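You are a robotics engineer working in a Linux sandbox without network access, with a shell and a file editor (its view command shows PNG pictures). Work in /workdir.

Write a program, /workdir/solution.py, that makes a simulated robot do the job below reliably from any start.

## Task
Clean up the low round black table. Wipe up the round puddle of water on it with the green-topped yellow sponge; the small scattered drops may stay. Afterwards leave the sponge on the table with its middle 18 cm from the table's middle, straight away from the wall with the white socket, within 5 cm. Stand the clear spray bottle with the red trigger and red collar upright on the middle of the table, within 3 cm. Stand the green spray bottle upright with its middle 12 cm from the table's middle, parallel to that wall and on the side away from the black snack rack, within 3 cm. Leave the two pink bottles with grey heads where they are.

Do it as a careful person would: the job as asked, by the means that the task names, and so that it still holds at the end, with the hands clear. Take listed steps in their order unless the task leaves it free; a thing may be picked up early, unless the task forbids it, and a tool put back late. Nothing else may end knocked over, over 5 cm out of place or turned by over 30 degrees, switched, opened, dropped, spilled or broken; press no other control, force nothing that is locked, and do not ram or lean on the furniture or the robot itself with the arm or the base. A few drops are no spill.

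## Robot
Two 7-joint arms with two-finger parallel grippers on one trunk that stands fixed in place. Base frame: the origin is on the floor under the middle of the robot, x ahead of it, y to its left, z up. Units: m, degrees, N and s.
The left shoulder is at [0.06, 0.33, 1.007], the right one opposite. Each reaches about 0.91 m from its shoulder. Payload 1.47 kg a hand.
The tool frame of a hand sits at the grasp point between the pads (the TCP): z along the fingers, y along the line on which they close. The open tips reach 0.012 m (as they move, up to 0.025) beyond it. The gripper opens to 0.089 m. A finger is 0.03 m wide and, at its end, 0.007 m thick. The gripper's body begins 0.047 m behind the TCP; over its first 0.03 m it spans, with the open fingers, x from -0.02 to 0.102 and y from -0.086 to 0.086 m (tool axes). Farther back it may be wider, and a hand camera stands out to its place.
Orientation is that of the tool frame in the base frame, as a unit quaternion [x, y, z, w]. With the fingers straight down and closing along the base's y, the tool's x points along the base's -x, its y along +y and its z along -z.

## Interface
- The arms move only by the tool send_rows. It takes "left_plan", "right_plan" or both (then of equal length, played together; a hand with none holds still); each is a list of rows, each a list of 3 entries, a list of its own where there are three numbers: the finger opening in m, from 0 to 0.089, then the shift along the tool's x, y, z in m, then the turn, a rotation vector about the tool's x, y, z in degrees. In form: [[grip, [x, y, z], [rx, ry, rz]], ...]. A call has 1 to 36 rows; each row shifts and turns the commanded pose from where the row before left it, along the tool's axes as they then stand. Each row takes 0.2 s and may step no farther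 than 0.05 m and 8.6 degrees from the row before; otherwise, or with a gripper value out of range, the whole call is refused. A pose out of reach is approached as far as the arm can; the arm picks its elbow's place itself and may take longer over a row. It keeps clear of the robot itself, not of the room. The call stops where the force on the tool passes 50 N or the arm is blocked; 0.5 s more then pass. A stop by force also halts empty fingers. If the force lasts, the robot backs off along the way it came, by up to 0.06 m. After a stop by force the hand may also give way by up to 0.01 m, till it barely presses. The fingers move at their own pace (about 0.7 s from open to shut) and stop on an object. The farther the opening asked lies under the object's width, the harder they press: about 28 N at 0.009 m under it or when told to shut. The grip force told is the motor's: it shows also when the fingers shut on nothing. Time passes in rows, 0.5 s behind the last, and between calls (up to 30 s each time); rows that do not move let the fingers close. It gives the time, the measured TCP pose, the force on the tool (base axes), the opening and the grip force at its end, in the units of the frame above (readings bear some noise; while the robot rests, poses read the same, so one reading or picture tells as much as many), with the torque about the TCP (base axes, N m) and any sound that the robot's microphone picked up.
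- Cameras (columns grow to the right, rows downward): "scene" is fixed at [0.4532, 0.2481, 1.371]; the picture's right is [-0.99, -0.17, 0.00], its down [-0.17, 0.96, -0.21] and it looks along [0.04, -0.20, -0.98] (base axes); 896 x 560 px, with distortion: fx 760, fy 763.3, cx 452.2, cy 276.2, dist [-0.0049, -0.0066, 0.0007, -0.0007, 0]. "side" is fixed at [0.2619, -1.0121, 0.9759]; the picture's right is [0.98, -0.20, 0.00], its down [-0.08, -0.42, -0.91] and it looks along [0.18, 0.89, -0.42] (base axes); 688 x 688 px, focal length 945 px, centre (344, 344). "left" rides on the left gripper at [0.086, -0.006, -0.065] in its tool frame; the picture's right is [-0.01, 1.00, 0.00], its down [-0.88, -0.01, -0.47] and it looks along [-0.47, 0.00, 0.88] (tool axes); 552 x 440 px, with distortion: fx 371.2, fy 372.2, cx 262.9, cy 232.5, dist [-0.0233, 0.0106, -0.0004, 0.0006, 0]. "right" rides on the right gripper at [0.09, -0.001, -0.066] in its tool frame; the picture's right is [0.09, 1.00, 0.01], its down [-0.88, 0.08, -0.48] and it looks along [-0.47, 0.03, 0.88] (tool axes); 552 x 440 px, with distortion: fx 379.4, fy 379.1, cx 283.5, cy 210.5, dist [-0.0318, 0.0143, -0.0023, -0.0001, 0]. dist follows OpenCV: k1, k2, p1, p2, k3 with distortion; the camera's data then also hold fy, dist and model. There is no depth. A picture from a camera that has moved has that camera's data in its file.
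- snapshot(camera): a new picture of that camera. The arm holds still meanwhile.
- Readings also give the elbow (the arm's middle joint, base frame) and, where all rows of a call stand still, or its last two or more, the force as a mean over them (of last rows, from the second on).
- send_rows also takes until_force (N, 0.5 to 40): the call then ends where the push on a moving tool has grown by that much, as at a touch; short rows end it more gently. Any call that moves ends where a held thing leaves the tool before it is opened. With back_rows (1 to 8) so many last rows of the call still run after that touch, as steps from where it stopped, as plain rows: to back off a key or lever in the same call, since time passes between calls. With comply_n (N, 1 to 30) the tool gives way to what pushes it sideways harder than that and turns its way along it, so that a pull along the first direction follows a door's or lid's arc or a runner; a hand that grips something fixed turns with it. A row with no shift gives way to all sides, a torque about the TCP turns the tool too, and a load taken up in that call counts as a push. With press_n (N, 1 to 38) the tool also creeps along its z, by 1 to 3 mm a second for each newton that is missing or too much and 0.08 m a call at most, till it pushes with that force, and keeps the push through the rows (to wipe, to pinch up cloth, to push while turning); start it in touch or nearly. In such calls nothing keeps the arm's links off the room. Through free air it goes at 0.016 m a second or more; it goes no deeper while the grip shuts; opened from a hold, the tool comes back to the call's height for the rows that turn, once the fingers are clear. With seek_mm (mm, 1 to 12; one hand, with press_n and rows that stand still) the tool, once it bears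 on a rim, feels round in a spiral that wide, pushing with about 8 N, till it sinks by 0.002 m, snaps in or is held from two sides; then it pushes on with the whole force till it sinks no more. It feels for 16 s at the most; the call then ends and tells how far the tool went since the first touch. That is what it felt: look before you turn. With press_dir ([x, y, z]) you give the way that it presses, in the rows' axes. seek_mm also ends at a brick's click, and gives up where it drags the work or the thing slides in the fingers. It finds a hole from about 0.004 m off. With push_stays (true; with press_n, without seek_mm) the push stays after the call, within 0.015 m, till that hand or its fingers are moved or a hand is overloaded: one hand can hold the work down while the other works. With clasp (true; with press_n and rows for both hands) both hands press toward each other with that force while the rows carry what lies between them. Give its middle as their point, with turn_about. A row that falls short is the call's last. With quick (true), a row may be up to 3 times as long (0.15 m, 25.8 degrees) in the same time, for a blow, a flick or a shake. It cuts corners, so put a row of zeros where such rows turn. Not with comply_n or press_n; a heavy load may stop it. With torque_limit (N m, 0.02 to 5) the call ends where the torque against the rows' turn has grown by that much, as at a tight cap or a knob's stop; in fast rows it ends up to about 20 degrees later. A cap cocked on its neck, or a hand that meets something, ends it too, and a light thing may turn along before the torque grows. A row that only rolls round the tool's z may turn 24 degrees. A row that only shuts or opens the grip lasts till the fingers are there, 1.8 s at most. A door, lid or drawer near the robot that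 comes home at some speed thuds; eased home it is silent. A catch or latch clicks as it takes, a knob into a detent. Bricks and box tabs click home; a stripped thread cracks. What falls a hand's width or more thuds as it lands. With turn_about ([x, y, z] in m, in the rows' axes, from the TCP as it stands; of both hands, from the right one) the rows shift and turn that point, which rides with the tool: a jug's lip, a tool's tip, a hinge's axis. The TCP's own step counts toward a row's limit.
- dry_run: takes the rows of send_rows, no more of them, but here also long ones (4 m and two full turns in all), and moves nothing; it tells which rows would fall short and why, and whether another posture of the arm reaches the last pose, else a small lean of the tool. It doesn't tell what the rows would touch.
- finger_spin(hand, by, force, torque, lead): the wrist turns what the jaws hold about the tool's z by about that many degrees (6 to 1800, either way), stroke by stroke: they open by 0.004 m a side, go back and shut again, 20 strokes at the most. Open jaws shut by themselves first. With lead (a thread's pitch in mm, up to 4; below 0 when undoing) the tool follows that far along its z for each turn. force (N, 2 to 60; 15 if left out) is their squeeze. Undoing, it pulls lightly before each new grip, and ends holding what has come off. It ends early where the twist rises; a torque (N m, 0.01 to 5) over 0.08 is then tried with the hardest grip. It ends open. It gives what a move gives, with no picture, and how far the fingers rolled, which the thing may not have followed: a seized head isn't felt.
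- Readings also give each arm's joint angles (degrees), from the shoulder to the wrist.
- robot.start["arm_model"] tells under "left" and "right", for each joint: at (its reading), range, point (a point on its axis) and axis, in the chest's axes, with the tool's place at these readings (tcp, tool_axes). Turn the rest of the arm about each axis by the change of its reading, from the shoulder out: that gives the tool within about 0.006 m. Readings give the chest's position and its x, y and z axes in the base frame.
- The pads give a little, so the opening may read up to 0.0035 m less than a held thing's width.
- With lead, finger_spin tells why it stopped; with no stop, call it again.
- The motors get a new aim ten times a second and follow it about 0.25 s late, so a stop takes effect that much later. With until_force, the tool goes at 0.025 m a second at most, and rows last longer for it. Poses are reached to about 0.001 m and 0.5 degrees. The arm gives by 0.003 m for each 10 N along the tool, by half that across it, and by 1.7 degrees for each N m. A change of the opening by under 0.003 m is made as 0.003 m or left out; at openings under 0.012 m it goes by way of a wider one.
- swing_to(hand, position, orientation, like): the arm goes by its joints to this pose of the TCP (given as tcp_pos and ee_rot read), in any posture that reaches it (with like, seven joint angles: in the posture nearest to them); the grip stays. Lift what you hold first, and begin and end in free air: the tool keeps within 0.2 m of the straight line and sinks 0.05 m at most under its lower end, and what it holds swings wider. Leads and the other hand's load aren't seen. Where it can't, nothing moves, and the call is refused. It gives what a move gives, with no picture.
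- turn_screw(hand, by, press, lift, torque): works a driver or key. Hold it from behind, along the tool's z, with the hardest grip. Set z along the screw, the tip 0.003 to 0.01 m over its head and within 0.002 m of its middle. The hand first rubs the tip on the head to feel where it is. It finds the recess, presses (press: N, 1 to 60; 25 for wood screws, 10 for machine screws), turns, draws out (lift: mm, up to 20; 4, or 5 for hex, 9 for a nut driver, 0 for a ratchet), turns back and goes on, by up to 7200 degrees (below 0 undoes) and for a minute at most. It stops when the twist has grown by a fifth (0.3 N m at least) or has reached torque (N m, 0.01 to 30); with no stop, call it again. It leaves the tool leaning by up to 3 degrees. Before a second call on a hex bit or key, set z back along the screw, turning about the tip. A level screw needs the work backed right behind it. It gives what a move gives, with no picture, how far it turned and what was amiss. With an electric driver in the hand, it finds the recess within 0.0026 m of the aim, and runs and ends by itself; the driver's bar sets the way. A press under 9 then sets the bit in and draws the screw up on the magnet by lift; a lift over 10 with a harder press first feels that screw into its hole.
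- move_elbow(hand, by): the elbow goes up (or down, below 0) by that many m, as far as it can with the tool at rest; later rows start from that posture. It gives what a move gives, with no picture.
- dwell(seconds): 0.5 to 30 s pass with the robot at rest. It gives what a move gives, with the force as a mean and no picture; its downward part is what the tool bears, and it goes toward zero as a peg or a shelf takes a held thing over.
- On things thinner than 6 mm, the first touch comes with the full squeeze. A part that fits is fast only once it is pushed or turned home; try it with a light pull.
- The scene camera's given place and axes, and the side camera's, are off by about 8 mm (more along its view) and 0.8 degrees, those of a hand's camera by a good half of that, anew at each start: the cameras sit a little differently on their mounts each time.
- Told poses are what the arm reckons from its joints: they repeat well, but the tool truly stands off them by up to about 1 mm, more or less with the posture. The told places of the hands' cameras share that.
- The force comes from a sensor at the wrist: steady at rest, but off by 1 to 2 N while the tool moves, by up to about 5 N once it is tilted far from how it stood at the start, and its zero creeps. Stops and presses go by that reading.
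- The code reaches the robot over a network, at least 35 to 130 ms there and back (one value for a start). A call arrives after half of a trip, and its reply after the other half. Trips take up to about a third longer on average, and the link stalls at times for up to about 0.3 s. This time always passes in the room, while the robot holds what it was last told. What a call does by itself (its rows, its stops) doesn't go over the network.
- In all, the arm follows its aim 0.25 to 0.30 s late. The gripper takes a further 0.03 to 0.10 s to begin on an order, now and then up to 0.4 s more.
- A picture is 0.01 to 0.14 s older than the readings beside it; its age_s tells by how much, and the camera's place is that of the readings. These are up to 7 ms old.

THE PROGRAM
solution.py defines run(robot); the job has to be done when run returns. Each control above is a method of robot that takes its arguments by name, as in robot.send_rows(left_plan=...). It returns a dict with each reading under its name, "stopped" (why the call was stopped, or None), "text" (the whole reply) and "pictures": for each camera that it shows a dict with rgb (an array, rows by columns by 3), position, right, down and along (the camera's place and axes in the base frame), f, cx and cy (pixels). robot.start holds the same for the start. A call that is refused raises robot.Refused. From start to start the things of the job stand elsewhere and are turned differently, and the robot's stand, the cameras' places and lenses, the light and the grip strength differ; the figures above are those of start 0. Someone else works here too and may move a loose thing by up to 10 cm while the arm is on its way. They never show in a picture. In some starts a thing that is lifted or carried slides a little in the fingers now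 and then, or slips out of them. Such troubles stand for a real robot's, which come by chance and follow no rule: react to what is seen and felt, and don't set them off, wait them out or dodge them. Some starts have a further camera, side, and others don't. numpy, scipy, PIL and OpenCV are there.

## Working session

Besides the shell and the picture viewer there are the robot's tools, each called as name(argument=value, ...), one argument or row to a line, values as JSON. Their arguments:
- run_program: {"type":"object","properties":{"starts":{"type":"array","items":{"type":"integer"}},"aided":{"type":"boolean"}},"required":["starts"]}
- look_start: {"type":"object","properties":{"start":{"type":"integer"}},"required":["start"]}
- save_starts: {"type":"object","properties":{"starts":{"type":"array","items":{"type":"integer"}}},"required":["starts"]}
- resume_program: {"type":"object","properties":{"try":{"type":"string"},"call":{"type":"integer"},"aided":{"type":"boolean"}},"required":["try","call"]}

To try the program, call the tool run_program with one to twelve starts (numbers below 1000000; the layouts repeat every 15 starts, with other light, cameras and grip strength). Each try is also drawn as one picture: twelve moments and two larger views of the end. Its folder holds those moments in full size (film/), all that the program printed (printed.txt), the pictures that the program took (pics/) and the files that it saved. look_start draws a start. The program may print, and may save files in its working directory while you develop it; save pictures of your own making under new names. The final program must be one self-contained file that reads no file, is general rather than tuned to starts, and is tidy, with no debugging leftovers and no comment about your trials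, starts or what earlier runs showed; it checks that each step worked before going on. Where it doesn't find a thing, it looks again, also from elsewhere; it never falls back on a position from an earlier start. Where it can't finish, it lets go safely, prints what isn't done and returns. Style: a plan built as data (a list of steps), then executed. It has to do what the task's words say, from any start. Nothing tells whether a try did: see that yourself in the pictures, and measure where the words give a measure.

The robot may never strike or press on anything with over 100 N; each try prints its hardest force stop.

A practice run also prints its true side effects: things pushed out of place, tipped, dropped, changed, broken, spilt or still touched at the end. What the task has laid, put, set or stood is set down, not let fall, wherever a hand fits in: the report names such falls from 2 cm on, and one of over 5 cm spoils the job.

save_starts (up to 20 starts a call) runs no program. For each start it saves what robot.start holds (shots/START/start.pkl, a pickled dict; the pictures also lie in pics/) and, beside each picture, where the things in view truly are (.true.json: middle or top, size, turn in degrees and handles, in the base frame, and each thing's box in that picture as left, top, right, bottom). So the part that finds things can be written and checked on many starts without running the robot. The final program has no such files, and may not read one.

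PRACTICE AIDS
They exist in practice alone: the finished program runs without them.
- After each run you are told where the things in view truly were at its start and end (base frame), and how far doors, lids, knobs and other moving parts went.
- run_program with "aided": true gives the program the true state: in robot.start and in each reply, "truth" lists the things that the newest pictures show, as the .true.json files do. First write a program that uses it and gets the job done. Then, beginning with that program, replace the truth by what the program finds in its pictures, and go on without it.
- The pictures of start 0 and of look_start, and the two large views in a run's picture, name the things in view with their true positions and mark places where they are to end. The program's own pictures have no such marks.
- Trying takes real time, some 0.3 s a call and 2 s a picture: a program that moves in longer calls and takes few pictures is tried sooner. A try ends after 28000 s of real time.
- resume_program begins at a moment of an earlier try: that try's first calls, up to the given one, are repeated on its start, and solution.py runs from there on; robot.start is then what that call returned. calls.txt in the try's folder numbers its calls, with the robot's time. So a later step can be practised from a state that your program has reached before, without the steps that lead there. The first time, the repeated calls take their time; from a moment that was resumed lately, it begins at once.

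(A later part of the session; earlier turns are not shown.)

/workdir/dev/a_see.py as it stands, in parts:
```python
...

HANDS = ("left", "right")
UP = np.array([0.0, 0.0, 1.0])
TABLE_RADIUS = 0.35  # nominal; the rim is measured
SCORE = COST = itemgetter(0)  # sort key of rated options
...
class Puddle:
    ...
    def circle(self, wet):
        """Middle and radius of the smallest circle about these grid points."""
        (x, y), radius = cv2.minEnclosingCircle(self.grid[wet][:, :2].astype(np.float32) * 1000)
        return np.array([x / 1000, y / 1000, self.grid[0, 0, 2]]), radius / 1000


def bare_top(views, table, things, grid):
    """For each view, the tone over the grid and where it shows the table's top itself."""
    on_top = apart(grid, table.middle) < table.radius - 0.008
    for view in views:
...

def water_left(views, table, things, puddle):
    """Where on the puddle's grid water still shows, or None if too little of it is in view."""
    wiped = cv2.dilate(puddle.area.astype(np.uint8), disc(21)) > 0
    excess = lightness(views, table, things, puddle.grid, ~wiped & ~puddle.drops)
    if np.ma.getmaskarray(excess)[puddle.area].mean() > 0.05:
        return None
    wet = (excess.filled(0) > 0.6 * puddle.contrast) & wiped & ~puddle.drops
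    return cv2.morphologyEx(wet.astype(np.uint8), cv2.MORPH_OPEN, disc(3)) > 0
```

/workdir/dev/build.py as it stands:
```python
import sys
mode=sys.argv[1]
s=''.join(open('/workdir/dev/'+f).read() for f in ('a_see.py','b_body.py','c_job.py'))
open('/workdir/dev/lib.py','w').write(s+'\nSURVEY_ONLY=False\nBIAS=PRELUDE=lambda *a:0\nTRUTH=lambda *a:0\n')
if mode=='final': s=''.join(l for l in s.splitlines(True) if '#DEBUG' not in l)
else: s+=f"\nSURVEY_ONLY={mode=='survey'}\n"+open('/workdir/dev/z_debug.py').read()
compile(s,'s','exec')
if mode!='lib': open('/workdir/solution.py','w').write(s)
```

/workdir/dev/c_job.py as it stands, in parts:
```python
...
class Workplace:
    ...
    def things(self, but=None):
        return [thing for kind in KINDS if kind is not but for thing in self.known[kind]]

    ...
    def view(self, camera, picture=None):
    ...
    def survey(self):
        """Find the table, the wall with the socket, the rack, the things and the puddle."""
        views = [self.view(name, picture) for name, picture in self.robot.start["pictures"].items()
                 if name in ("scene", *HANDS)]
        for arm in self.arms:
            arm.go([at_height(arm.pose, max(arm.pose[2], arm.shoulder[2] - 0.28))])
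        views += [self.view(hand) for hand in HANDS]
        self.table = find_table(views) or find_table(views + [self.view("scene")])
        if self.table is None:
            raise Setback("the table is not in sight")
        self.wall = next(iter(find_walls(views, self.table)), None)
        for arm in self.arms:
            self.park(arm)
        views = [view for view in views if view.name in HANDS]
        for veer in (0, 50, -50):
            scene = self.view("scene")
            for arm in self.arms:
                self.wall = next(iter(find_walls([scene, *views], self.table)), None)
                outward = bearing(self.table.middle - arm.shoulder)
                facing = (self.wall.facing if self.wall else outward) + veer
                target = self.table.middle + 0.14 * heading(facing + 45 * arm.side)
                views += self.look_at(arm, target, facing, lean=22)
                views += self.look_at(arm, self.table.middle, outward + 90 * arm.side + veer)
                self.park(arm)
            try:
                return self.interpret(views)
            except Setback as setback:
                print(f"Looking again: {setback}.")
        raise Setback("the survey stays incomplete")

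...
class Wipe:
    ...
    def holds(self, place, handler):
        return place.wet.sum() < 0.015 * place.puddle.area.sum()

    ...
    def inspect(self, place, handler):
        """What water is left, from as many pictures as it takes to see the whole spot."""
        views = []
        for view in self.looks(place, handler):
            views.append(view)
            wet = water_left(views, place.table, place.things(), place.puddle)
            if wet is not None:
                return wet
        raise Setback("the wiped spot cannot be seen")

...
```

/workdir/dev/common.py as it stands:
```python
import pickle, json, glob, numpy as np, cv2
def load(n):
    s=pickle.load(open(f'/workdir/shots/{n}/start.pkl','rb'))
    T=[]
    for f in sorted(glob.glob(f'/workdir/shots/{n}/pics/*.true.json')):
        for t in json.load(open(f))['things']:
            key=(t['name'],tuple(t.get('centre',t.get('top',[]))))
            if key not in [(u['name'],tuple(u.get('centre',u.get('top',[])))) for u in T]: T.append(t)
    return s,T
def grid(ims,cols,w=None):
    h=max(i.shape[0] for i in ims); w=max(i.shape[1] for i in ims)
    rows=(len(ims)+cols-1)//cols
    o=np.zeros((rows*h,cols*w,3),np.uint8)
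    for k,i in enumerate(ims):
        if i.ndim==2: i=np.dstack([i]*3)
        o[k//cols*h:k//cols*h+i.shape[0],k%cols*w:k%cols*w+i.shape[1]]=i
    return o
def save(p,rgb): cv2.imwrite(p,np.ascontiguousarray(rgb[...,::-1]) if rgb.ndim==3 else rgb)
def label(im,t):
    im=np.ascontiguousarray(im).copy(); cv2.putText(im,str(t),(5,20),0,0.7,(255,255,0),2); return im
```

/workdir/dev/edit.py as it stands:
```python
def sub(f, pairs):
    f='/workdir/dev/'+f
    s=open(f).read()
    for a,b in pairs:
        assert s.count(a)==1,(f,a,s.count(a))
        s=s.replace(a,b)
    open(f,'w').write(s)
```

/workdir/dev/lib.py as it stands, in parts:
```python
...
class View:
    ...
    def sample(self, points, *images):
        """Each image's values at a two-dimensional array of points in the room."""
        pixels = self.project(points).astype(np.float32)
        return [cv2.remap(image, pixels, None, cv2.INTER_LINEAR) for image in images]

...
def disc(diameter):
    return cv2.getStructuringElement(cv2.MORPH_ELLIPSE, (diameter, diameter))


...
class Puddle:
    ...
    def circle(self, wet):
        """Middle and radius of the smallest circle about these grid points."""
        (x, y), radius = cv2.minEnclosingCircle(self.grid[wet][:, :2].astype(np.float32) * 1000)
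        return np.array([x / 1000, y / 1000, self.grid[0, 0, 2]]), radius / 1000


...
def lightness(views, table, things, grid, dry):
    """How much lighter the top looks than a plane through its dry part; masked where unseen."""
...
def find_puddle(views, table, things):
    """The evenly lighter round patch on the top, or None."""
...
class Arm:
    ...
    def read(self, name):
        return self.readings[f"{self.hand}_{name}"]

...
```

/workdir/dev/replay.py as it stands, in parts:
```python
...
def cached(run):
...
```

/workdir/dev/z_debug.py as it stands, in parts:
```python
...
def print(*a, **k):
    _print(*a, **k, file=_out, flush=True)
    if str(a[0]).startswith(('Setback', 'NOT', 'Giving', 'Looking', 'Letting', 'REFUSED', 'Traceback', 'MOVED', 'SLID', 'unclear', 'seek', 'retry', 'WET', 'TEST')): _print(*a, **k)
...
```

```bash
cd /workdir/dev && cat replay.py; grep -n -B22 -A8 'WET' ../runs/014_start311014/trace.txt | cut -c1-190 | head -70
```

```text
from common import *
import lib, sys, time, io, contextlib
from lib import *
np.set_printoptions(precision=4,suppress=True,linewidth=200,legacy='1.25')
class Fake:
    class Refused(Exception): pass
    def __init__(s,start): s.start=start
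def rundir(run): return sorted(glob.glob(f'/workdir/runs/*_start{run}') if '_' not in str(run) else [f'/workdir/runs/{run}'])[-1]
def getlog(run): return pickle.load(open(rundir(run)+'/log.pkl','rb'))
def startno(run): return int(rundir(run).split('start')[1])
def truth(run):
    T=load(startno(run)%15)[1]; D={x['name']:x for x in T if 'top' in x or x['name']!='round table'}; return D
def allviews(run,upto=None):
    log=getlog(run); P=Workplace(Fake(log[0][2])); V=[]
    for i,(name,k,r) in enumerate(log[:upto]):
        if name in('send_rows','swing_to') and 'refused' not in r: P.arms[0].readings.update(r)
        for c,p in r.get('pictures',{}).items():
            if c!='side':
                v=P.view(c,p); v.i=i; v.readings=dict(P.arms[0].readings); v.truth=r.get('truth'); V.append(v)
    return P,V
def surveyed(run):
    P,V=allviews(run)
    P.table=find_table(V[:5]); sc=[i for i,v in enumerate(V) if v.name=='scene']
    S=[V[sc[2]]]+[v for v in V[:sc[2]] if v.name!='scene']
    z,P.mounts=calibrate(S,P.table)
    for v in V: v.remount(P.mounts[v.name])
    P.table=measure_rim(S,Table(np.r_[P.table.middle[:2],z]))
    for v in V: P.colour(v)
    P.update(S[1:]); P.update(S[:1])
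    return P,V,S
def small(v,w=345,h=275,mask=False):
    im=v.rgb.astype(np.uint8)
    if mask: im[v.free==0]=im[v.free==0]*[1,.6,1]+[15,0,15]*(im[v.free==0]<200)
    return label(cv2.resize(im,(w,h),interpolation=cv2.INTER_AREA),f'{v.i}{v.name}')
PAL=np.array([[0,0,0],[255,255,255],[130,130,130],[255,170,190],[255,170,90],[255,0,0],[255,255,0],[0,200,0],[0,190,190],[80,0,80]],np.uint8)
def draw(v,things,cls=False):
    im=np.ascontiguousarray(PAL[v.colours] if cls else v.rgb.astype(np.uint8))
    for s in solids_of(things): cv2.polylines(im,[cv2.convexHull((v.project(s)*16).astype(np.int32))],True,(60,120,255),1,cv2.LINE_AA,4)
    return label(im,f'{v.i}{v.name}')
def crop(v,im,p,w=552,h=440,z=2):
    c=v.project(p); M=np.array([[z,0,w/2-z*c[0]],[0,z,h/2-z*c[1]]],float); return label(cv2.warpAffine(im,M,(w,h)),f'{v.i}{v.name}')

import os
def cached(run):
    f='/tmp/cache_'+os.path.basename(rundir(run))+'.pkl'
    if os.path.exists(f):
        mounts,table=pickle.load(open(f,'rb')); P,V=allviews(run); P.mounts=mounts; P.table=Table(*table)
        sc=[i for i,v in enumerate(V) if v.name=='scene']; S=[V[sc[2]]]+[v for v in V[:sc[2]] if v.name!='scene']
        for v in V: v.remount(P.mounts[v.name]); P.colour(v)
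        P.update(S[1:]); P.update(S[:1]); return P,V,S
    P,V,S=surveyed(run); pickle.dump((P.mounts,(P.table.middle,P.table.radius)),open(f,'wb')); return P,V,S
11-rise 0.64 0.26
12-contrast 0.7 2536 0.051
13-  #swing left [0.284 0.598 0.642] [-48  31   0 149   7   0  -6] None gap 0.24
14-  #swing right [ 0.362 -0.506  0.641] [-30  31   0 149   2   0  -2] None gap 1.03
15-grasp right [   0.511   -0.164    0.323 -244.      15.   ] -> [   0.382   -0.028    0.323 -244.      15.   ] twist 0 cost -0.18 fails 0
16-  #31 t65.9 r n13 [ 0.511 -0.162  0.59 ] F [0.0, -0.2, -0.2] w 0.0848 0.0 j [  9  51   8 114  25  19  54] 
17-  #34 t70.9 r n12 [ 0.511 -0.164  0.383] F [-0.1, 0.2, -0.3] w 0.0848 0.1 j [ 9 90  9 82 24 14 50] 
18-  #37 t75.3 r n15 [ 0.511 -0.163  0.324] F [0.3, 0.4, -0.4] w 0.0848 0.0 j [ 11 103   8  65  23  17  51] 
19-last look [-0.001  -0.0014  0.    ] 0.0
20-  #39 t77.8 r n9 [ 0.511 -0.163  0.324] F [0.4, 0.2, 0.2] w 0.064 0.3 j [ 11 103   8  65  23  17  51] 
21-  #40 t80.0 r n3 [ 0.512 -0.163  0.325] F [0.1, 0.2, 2.5] w 0.052 5.7 j [ 11 103   8  65  23  17  52] 
22-  #41 t81.9 r n7 [ 0.511 -0.164  0.363] F [0.0, 0.0, -0.2] w 0.0516 5.4 j [10 94  8 77 24 15 50] 
23-  #45 t86.4 r n16 [ 0.381 -0.027  0.363] F [0.1, 0.2, -0.7] w 0.0516 5.1 j [26 92 16 90 31 -2 58] 
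24-  #47 t91.2 r n28 [ 0.382 -0.027  0.327] F [0.4, 0.3, 0.8] w 0.052 5.8 j [ 27 100  16  80  30  -1  58] ['stopped in row 21 (right hand): the force on the tool changed by as much as was ']
25-  #48 t92.4 r n10 [ 0.382 -0.026  0.326] F [-0.1, 0.2, 1.7] w 0.052 5.6 j [ 27 100  15  80  30   0  59] ['stopped in row 3 (right hand): the force on the tool changed by as much as was a'
26-  #49 t98.6 r n28 [ 0.401 -0.061  0.322] F [2.2, -0.2, 4.8] w 0.052 6.4 j [ 22 100  15  80  30   1  54] 
27-  #50 t100.6 r n7 [ 0.397 -0.06   0.36 ] F [0.0, 0.3, -0.9] w 0.0516 5.1 j [21 92 15 90 31 -1 54] 
28-  #54 t104.8 r n15 [ 0.529 -0.168  0.362] F [0.1, 0.1, -0.7] w 0.0516 5.0 j [ 9 95 13 78 45  1 71] 
29-  #60 t109.2 l n15 [0.323 0.142 0.651] F [0.0, 0.3, -0.1] w 0.0888 0.1 j [ -6  42  46 152  63 -26  78] 
30-  #63 t112.9 l n15 [0.286 0.599 0.63 ] F [-0.1, -0.2, -0.2] w 0.0888 0.0 j [-44  34   0 146  28   0  38] 
31-  #67 t117.4 l n16 [0.272 0.115 0.648] F [0.0, 0.1, -0.2] w 0.0888 0.1 j [ -8  61  58 153  63 -50  94] 
32-  #70 t121.3 l n16 [0.285 0.599 0.628] F [0.0, 0.1, -0.1] w 0.0888 0.1 j [-44  35   1 146  33  -1  48] 
33:WET 105 of 2536
34-  #73 t126.1 r n18 [ 0.375 -0.016  0.363] F [0.3, 0.1, -0.8] w 0.0516 5.3 j [ 17 102  34  87  47 -27  72] 
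35-  #75 t131.0 r n29 [ 0.376 -0.015  0.326] F [0.3, 0.1, 0.8] w 0.052 5.4 j [ 22 107  30  77  48 -21  72] ['stopped in row 22 (right hand): the force on the tool changed by as much as was '
36-  #76 t132.2 r n10 [ 0.375 -0.015  0.325] F [0.8, 0.3, 1.5] w 0.052 5.9 j [ 22 108  31  77  47 -23  72] ['stopped in row 3 (right hand): the force on the tool changed by as much as was a'
37-  #77 t137.0 r n21 [ 0.367 -0.046  0.322] F [0.8, -2.9, 5.1] w 0.0524 6.4 j [ 13 110  34  82  41 -27  70] 
38-  #78 t139.0 r n7 [ 0.365 -0.044  0.36 ] F [-0.1, 0.3, -1.1] w 0.0516 5.5 j [ 10 104  36  92  42 -31  69] 
39-  #82 t143.6 r n17 [ 0.529 -0.168  0.363] F [-0.1, -0.1, -0.9] w 0.0516 5.1 j [ 9 95 13 78 47  0 70] 
40-  #88 t148.2 l n16 [0.274 0.117 0.651] F [0.0, 0.1, 0.0] w 0.0888 0.1 j [ -9  59  58 154  62 -48  95] 
41-  #91 t152.1 l n16 [0.285 0.599 0.63 ] F [-0.4, 0.0, -0.2] w 0.0888 0.2 j [-44  34   0 146  33   0  48] 
```

```bash
cd /workdir/dev && python3 build.py lib && cat > t9.py <<'EOF'
from replay import *
P,V,S=cached('014_start311014')
pud=find_puddle(S,P.table,P.things())
m,r=pud.circle(pud.area); print(m,r)
sc=[v for v in V if v.name=='scene']
ims=[]
for v in [S[0]]+[v for v in V if v.i in (57,58,61,62,68,69)][:3]:
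    im=v.sample(pud.grid,v.rgb)[0]
    im=cv2.resize(np.clip(im*2.5,0,255).astype(np.uint8),None,fx=2.5,fy=2.5)
    c,_=cv2.findContours(cv2.resize(pud.area.astype(np.uint8),None,fx=2.5,fy=2.5),0,1); cv2.drawContours(im,c,-1,(255,0,0),1)
    ims.append(label(im,f'{v.i}{v.name}'))
cv2.imwrite('streak.png',np.hstack(ims)[...,::-1])
EOF
python3 t9.py
```

```text
rise 0.64 0.26
contrast 0.7 2536 0.051
[ 0.398 -0.06   0.29 ] 0.04606179428100586
```

View /workdir/dev/streak.png

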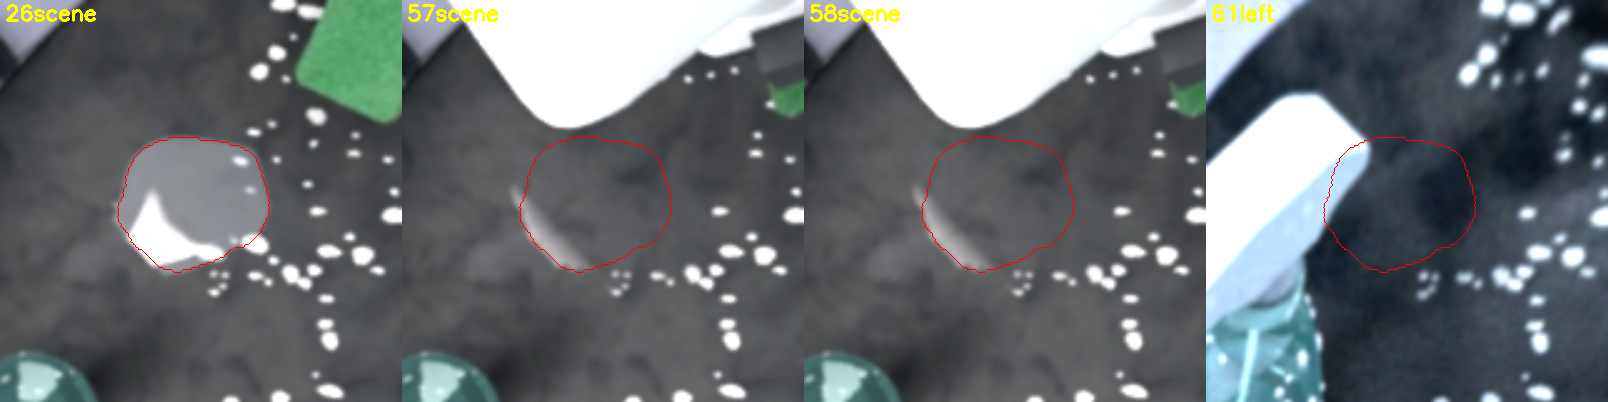

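```bash
cd /workdir/dev && ls ../runs/*/log.pkl | sed 's#../runs/##;s#/log.pkl##' | tr '\n' ' '; cat > t10.py <<'EOF'
from replay import *
for run in sys.argv[1:]:
    try:
        with contextlib.redirect_stdout(io.StringIO()):
            P,V,S=cached(run); pud=find_puddle(S,P.table,P.things())
    except Exception as e: print(run,'ERR',e); continue
    wiped = cv2.dilate(pud.area.astype(np.uint8), disc(21)) > 0
    out=[]
    for v in S:
        e=lightness([v],P.table,P.things(),pud.grid,~wiped&~pud.drops)
        a=e[pud.area&~pud.drops]
        if a.count()>0.5*a.size: out.append(f"{v.name[0]}:{np.ma.median(a)/pud.contrast:.2f}/{np.percentile(a.compressed(),15)/pud.contrast:.2f}")
    print(run,round(pud.contrast,2),*out,flush=True)
EOF
R=$(ls ../runs/*/log.pkl | sed 's#../runs/##;s#/log.pkl##' | grep -E '^(008|009|011|012|014)'); echo; echo $R | xargs -n 6 -P 2 python3 t10.py
```

```text
002_start0 003_start0 005_start1 006_start1 007_start0 007_start2 007_start3 007_start4 007_start5 007_start6 007_start7 008_start1000 008_start1001 008_start1002 008_start1003 008_start1004 008_start998 008_start999 009_start20116 009_start31207 009_start45318 009_start52229 010_start101 010_start102 010_start103 010_start104 010_start105 010_start106 011_start103 011_start105053 011_start116066 011_start127079 011_start61001 011_start72014 011_start83027 011_start94040 012_start105053 012_start150000 012_start150016 012_start150048 012_start150080 012_start150160 014_start311014 014_start344049 
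008_start999 0.74 s:0.96/0.84 r:0.97/0.85
008_start1000 0.7 s:0.87/0.79 r:0.96/0.88 r:0.91/0.83 l:1.04/1.01 r:0.92/0.85 r:1.01/0.90
009_start20116 0.67 s:1.00/0.94 r:0.99/0.90
008_start1001 0.73 s:0.94/0.88 l:1.05/1.01 r:1.04/0.91
009_start31207 0.56 s:1.03/0.95 l:1.16/1.11 l:1.12/1.07 l:0.68/0.60 r:1.00/0.87
008_start1002 0.7 s:0.86/0.81 r:1.00/0.96 r:1.02/0.96 r:1.00/0.90
008_start1003 0.55 s:0.99/0.92 l:1.05/1.01 r:0.94/0.84
009_start45318 0.78 s:0.97/0.88 r:0.98/0.87
009_start52229 0.73 s:0.87/0.77 r:1.00/0.90
008_start1004 0.76 s:0.95/0.90 r:0.99/0.91
008_start998 0.67 s:0.90/0.84 r:1.08/0.97
011_start103 0.62 s:0.98/0.90 l:0.99/0.95 r:1.05/0.94
011_start105053 0.63 s:0.87/0.79 l:1.08/1.04 r:0.99/0.86
011_start94040 0.53 s:0.80/0.70 l:0.97/0.85 r:1.01/0.89
012_start105053 0.63 s:0.87/0.79 l:1.08/1.04 r:0.99/0.87
011_start116066 0.6 s:0.95/0.89 l:1.01/0.97 r:1.00/0.87
012_start150000 0.78 s:1.01/0.94 l:0.93/0.83 r:0.98/0.87
011_start127079 0.62 s:0.98/0.91 r:1.01/0.91
012_start150016 0.54 s:0.85/0.74 l:1.01/0.89 l:0.94/0.90 r:1.05/0.91
011_start61001 0.63 s:0.97/0.91 r:1.00/0.88
012_start150048 0.65 s:0.91/0.80 l:1.20/1.09 l:1.01/0.91 r:0.96/0.84
011_start72014 0.63 s:0.91/0.85 r:1.04/0.93
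012_start150080 0.51 s:0.97/0.91 l:1.02/0.97 r:1.00/0.84
011_start83027 0.67 s:1.05/0.96 l:0.99/0.92 r:0.99/0.89
012_start150160 0.63 s:1.06/0.97 r:0.92/0.86 l:1.07/1.04 r:0.93/0.85 r:1.04/0.92
014_start311014 0.7 s:0.73/0.69 r:1.04/0.96 r:0.94/0.90 r:1.01/0.90
014_start344049 0.8 s:0.94/0.81 l:1.06/0.98 r:0.94/0.82
```

```bash
cd /workdir/dev && cp a_see.py a_see.v2 && python3 - <<'EOF'
from edit import sub
s=open('a_see.py').read()
a=s.index('def water_left(')
s=s[:a]+'''def water_left(views, table, things, puddle):
    """Where on the puddle's grid water still shows, or None if the views do not settle that.

    A lamp's reflection shows from one side only, so water has to show to two cameras.
    """
    wiped = cv2.dilate(puddle.area.astype(np.uint8), disc(21)) > 0
    excess = np.ma.stack([lightness([view for view in views if view.name == camera], table, things,
                                    puddle.grid, ~wiped & ~puddle.drops) for camera in CAMERAS])
    wet = (excess.min(0).filled(0) > 0.55 * puddle.contrast) & wiped & ~puddle.drops
    wet = cv2.morphologyEx(wet.astype(np.uint8), cv2.MORPH_OPEN, disc(3)) > 0
    cameras = excess.count(0)
    if (cameras[puddle.area] == 0).mean() > 0.05 or not puddle.negligible(wet & (cameras == 1)):
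        return None
    return wet
'''
open('a_see.py','w').write(s)
sub('a_see.py',[('HANDS = ("left", "right")\n','HANDS = ("left", "right")\nCAMERAS = ("scene", *HANDS)\n'),
('''        return np.array([x / 1000, y / 1000, self.grid[0, 0, 2]]), radius / 1000
''','''        return np.array([x / 1000, y / 1000, self.grid[0, 0, 2]]), radius / 1000

    def negligible(self, wet):
        """Whether these grid points come to no more than a few drops."""
        return wet.sum() < 0.015 * self.area.sum()
''')])
sub('c_job.py',[('if name in ("scene", *HANDS)]','if name in CAMERAS]'),
('return place.wet.sum() < 0.015 * place.puddle.area.sum()','return place.puddle.negligible(place.wet)'),
('"""What water is left, from as many pictures as it takes to see the whole spot."""','"""What water is left, from as many pictures as it takes to tell."""')])
EOF
awk 'length>100 && !/#DEBUG/' a_see.py c_job.py; python3 build.py debug; cat > t11.py <<'EOF'
from replay import *
for run in sys.argv[1:]:
    with contextlib.redirect_stdout(io.StringIO()):
        P,V,S=cached(run); pud=find_puddle(S,P.table,P.things())
    f=lambda w: None if w is None else round(w.sum()/pud.area.sum(),2)
    print(run,'unwiped: scene only',f(water_left(S[:1],P.table,P.things(),pud)),'all',f(water_left(S,P.table,P.things(),pud)),flush=True)
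EOF
R=$(ls ../runs/*/log.pkl | sed 's#../runs/##;s#/log.pkl##' | grep -E '^(008|009|011|014)'); echo $R | xargs -n 6 -P 2 python3 t11.py
```

```text
008_start999 unwiped: scene only None all 0.86
008_start1000 unwiped: scene only None all 0.87
009_start20116 unwiped: scene only None all 0.83
008_start1001 unwiped: scene only None all 0.88
009_start31207 unwiped: scene only None all 0.89
008_start1002 unwiped: scene only None all 0.84
009_start45318 unwiped: scene only None all 0.82
008_start1003 unwiped: scene only None all 0.85
009_start52229 unwiped: scene only None all 0.88
008_start1004 unwiped: scene only None all 0.83
011_start103 unwiped: scene only None all 0.81
008_start998 unwiped: scene only None all 0.77
011_start94040 unwiped: scene only None all 0.86
011_start105053 unwiped: scene only None all 0.86
011_start116066 unwiped: scene only None all 0.85
014_start311014 unwiped: scene only None all 0.78
011_start127079 unwiped: scene only None all 0.85
014_start344049 unwiped: scene only None all 0.87
011_start61001 unwiped: scene only None all 0.85
011_start72014 unwiped: scene only None all 0.83
011_start83027 unwiped: scene only None all 0.86
```

run_program(
  starts=[311014],
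)

```text
start 311014: the program ran to its end; ended at 268 s after 160 calls; force stops 0; side effects: none; picture: runs/015_start311014/film.png
truly, at the start (base frame, m): sponge middle [0.513, -0.164, 0.309]; round table top [0.559, 0.091, 0.293], turned -42.0 degrees; green spray bottle middle [0.304, 0.069, 0.364], turned -45.0 degrees; clear spray bottle middle [0.669, -0.135, 0.362], turned -39.0 degrees; pink bottle's nozzle middle [0.598, 0.353, 0.469], turned to 90.0 degrees (shut 0.0, open 90.0); trigger middle [0.605, 0.347, 0.438], turned to -0.0 degrees (shut 0.0, open 20.0); pink-collared spray head middle [0.632, 0.322, 0.391], turned -42.0 degrees; pink spray bottle middle [0.638, 0.316, 0.362], turned -42.0 degrees; hooded spray head middle [0.299, 0.074, 0.396], turned -45.0 degrees; pink bottle's nozzle middle [0.745, 0.218, 0.469], turned to 90.0 degrees (shut 0.0, open 90.0); green bottle's nozzle middle [0.262, 0.112, 0.476], turned to 90.0 degrees (shut 0.0, open 90.0); trigger middle [0.269, 0.105, 0.441], turned to -0.0 degrees (shut 0.0, open 20.0); clear bottle's nozzle middle [0.627, -0.101, 0.469], turned to 90.0 degrees (shut 0.0, open 90.0); trigger middle [0.752, 0.212, 0.438], turned to -0.0 degrees (shut 0.0, open 20.0); trigger middle [0.634, -0.107, 0.438], turned to -0.0 degrees (shut 0.0, open 20.0); red-collared spray head middle [0.663, -0.13, 0.391], turned -39.0 degrees
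truly, at the end (base frame, m): sponge middle [0.439, -0.047, 0.309]; round table top [0.559, 0.091, 0.293], turned -42.0 degrees; green spray bottle middle [0.466, 0.165, 0.364], turned -45.0 degrees; clear spray bottle middle [0.558, 0.09, 0.362], turned 6.0 degrees; pink bottle's nozzle middle [0.598, 0.353, 0.469], turned to 90.0 degrees (shut 0.0, open 90.0); green bottle's nozzle middle [0.424, 0.208, 0.476], turned to 90.0 degrees (shut 0.0, open 90.0); trigger middle [0.605, 0.347, 0.438], turned to -0.0 degrees (shut 0.0, open 20.0)
truly, parts that move: pink bottle's nozzle turns from 0 (shut) to 90 (open) degrees: 90 at the start, 90 to 90 on the way, 90 at the end; trigger turns from 0 (shut) to 20 (open) degrees: -0 at the start, -0 to -0 on the way, -0 at the end; pink bottle's nozzle turns from 0 (shut) to 90 (open) degrees: 90 at the start, 90 to 90 on the way, 90 at the end; green bottle's nozzle turns from 0 (shut) to 90 (open) degrees: 90 at the start, 90 to 90 on the way, 90 at the end; trigger turns from 0 (shut) to 20 (open) degrees: -0 at the start, -0 to -0 on the way, -0 at the end; clear bottle's nozzle turns from 0 (shut) to 90 (open) degrees: 90 at the start, 90 to 90 on the way, 90 at the end; trigger turns from 0 (shut) to 20 (open) degrees: -0 at the start, -0 to -0 on the way, -0 at the end; trigger turns from 0 (shut) to 20 (open) degrees: -0 at the start, -0 to -0 on the way, -0 at the end
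retry look
retry look by hand
```

```bash
cd /workdir/dev && grep -v '^  #' ../runs/015_start311014/trace.txt | cut -c1-160 | head -24; cat > t9.py <<'EOF'
from replay import *
P,V,S=cached(sys.argv[1])
pud=find_puddle(S,P.table,P.things())
ims=[]
for v in [S[0]]+[v for v in V if v.i>54]:
    im,fr=v.sample(pud.grid,v.rgb,v.free)
    if (fr[pud.area]>0).mean()<0.3: continue
    im=cv2.resize(np.clip(im*2.5,0,255).astype(np.uint8),None,fx=1.6,fy=1.6)
    c,_=cv2.findContours(cv2.resize(pud.area.astype(np.uint8),None,fx=1.6,fy=1.6),0,1); cv2.drawContours(im,c,-1,(255,0,0),1)
    ims.append(label(im,f'{v.i}{v.name}'))
ims=ims[:9]+ims[-1:]
cv2.imwrite('streak2.png',np.vstack([np.hstack(ims[:5]),np.hstack(ims[5:])])[...,::-1])
EOF
python3 t9.py 015_start311014
```

```text
rise 0.64 0.27
contrast 0.71 2533 0.051
grasp right [   0.512   -0.164    0.324 -244.      15.   ] -> [   0.382   -0.027    0.324 -244.      15.   ] twist 0 cost -0.14 fails 0
last look [-0.0007 -0.002   0.    ] -1.0
retry look
retry look by hand
wet 0 of 2533
grasp right [   0.528   -0.171    0.324 -289.92     0.   ] -> [   0.438   -0.047    0.324 -289.92     0.   ] twist 0 cost -0.68 fails 0
last look [-0.0009 -0.0004  0.    ] 0.0
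grasp right [   0.666   -0.133    0.47  -219.04   -10.   ] -> [   0.553    0.089    0.47  -174.04   -10.   ] twist 0 cost 0.49 fails 0
last look [0.0005 0.0006 0.    ] -1.0
grasp left [  0.302   0.072   0.474 316.      0.   ] -> [  0.463   0.17    0.474 316.      0.   ] twist -180 cost -0.16 fails 0
last look [0.0005 0.0005 0.    ] 0.0
Done: wipe up the puddle with the sponge.
Done: leave the sponge 18 cm from the middle, away from the wall.
Done: stand the clear spray bottle on the middle.
Done: stand the green spray bottle 12 cm from the middle, away from the rack.
END cpu 48 table (array([0.556 , 0.0893, 0.2907]), 0.3499) wall (49.0, 1.5319304100703448, ({1: 0.0, -1: 0.6361085126286249}, {1: 1385, -1: 3107})) side -1
END sponge [ 0.438 -0.046  0.291] 70 1.03
END clear spray bottle [0.558 0.091 0.291] 185 1.003
END green spray bottle [0.465 0.167 0.291] 135 0.995
END pink bottle [0.785 0.182 0.291] 136 0.988
END pink bottle [0.638 0.317 0.291] 136 0.993
rise 0.64 0.27
contrast 0.71 2533 0.051
```

View /workdir/dev/streak2.png

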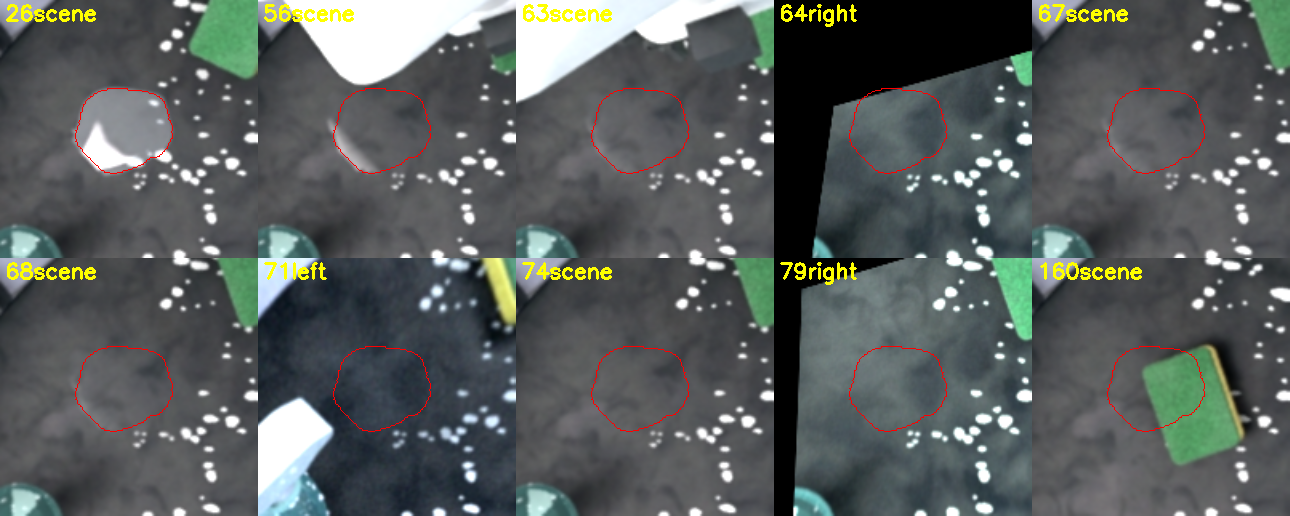

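```bash
cd /workdir/dev && python3 build.py final && cp ../solution.py final_v2.py && grep -n -i -E 'debug|truth|open\(|pickle|trial|start [0-9]' ../solution.py; awk 'length>100' ../solution.py; python3 -m pyflakes ../solution.py 2>&1 | head; wc -l ../solution.py; python3 -c "
print([s%15 for s in [500010,511113,522215,533314,544411,555517,566619,577721,588822,599923,610034,621128]])"
```

```text
python3.13: No module named pyflakes
1492 ../solution.py
[0, 3, 5, 4, 1, 7, 9, 11, 12, 13, 14, 8]
```

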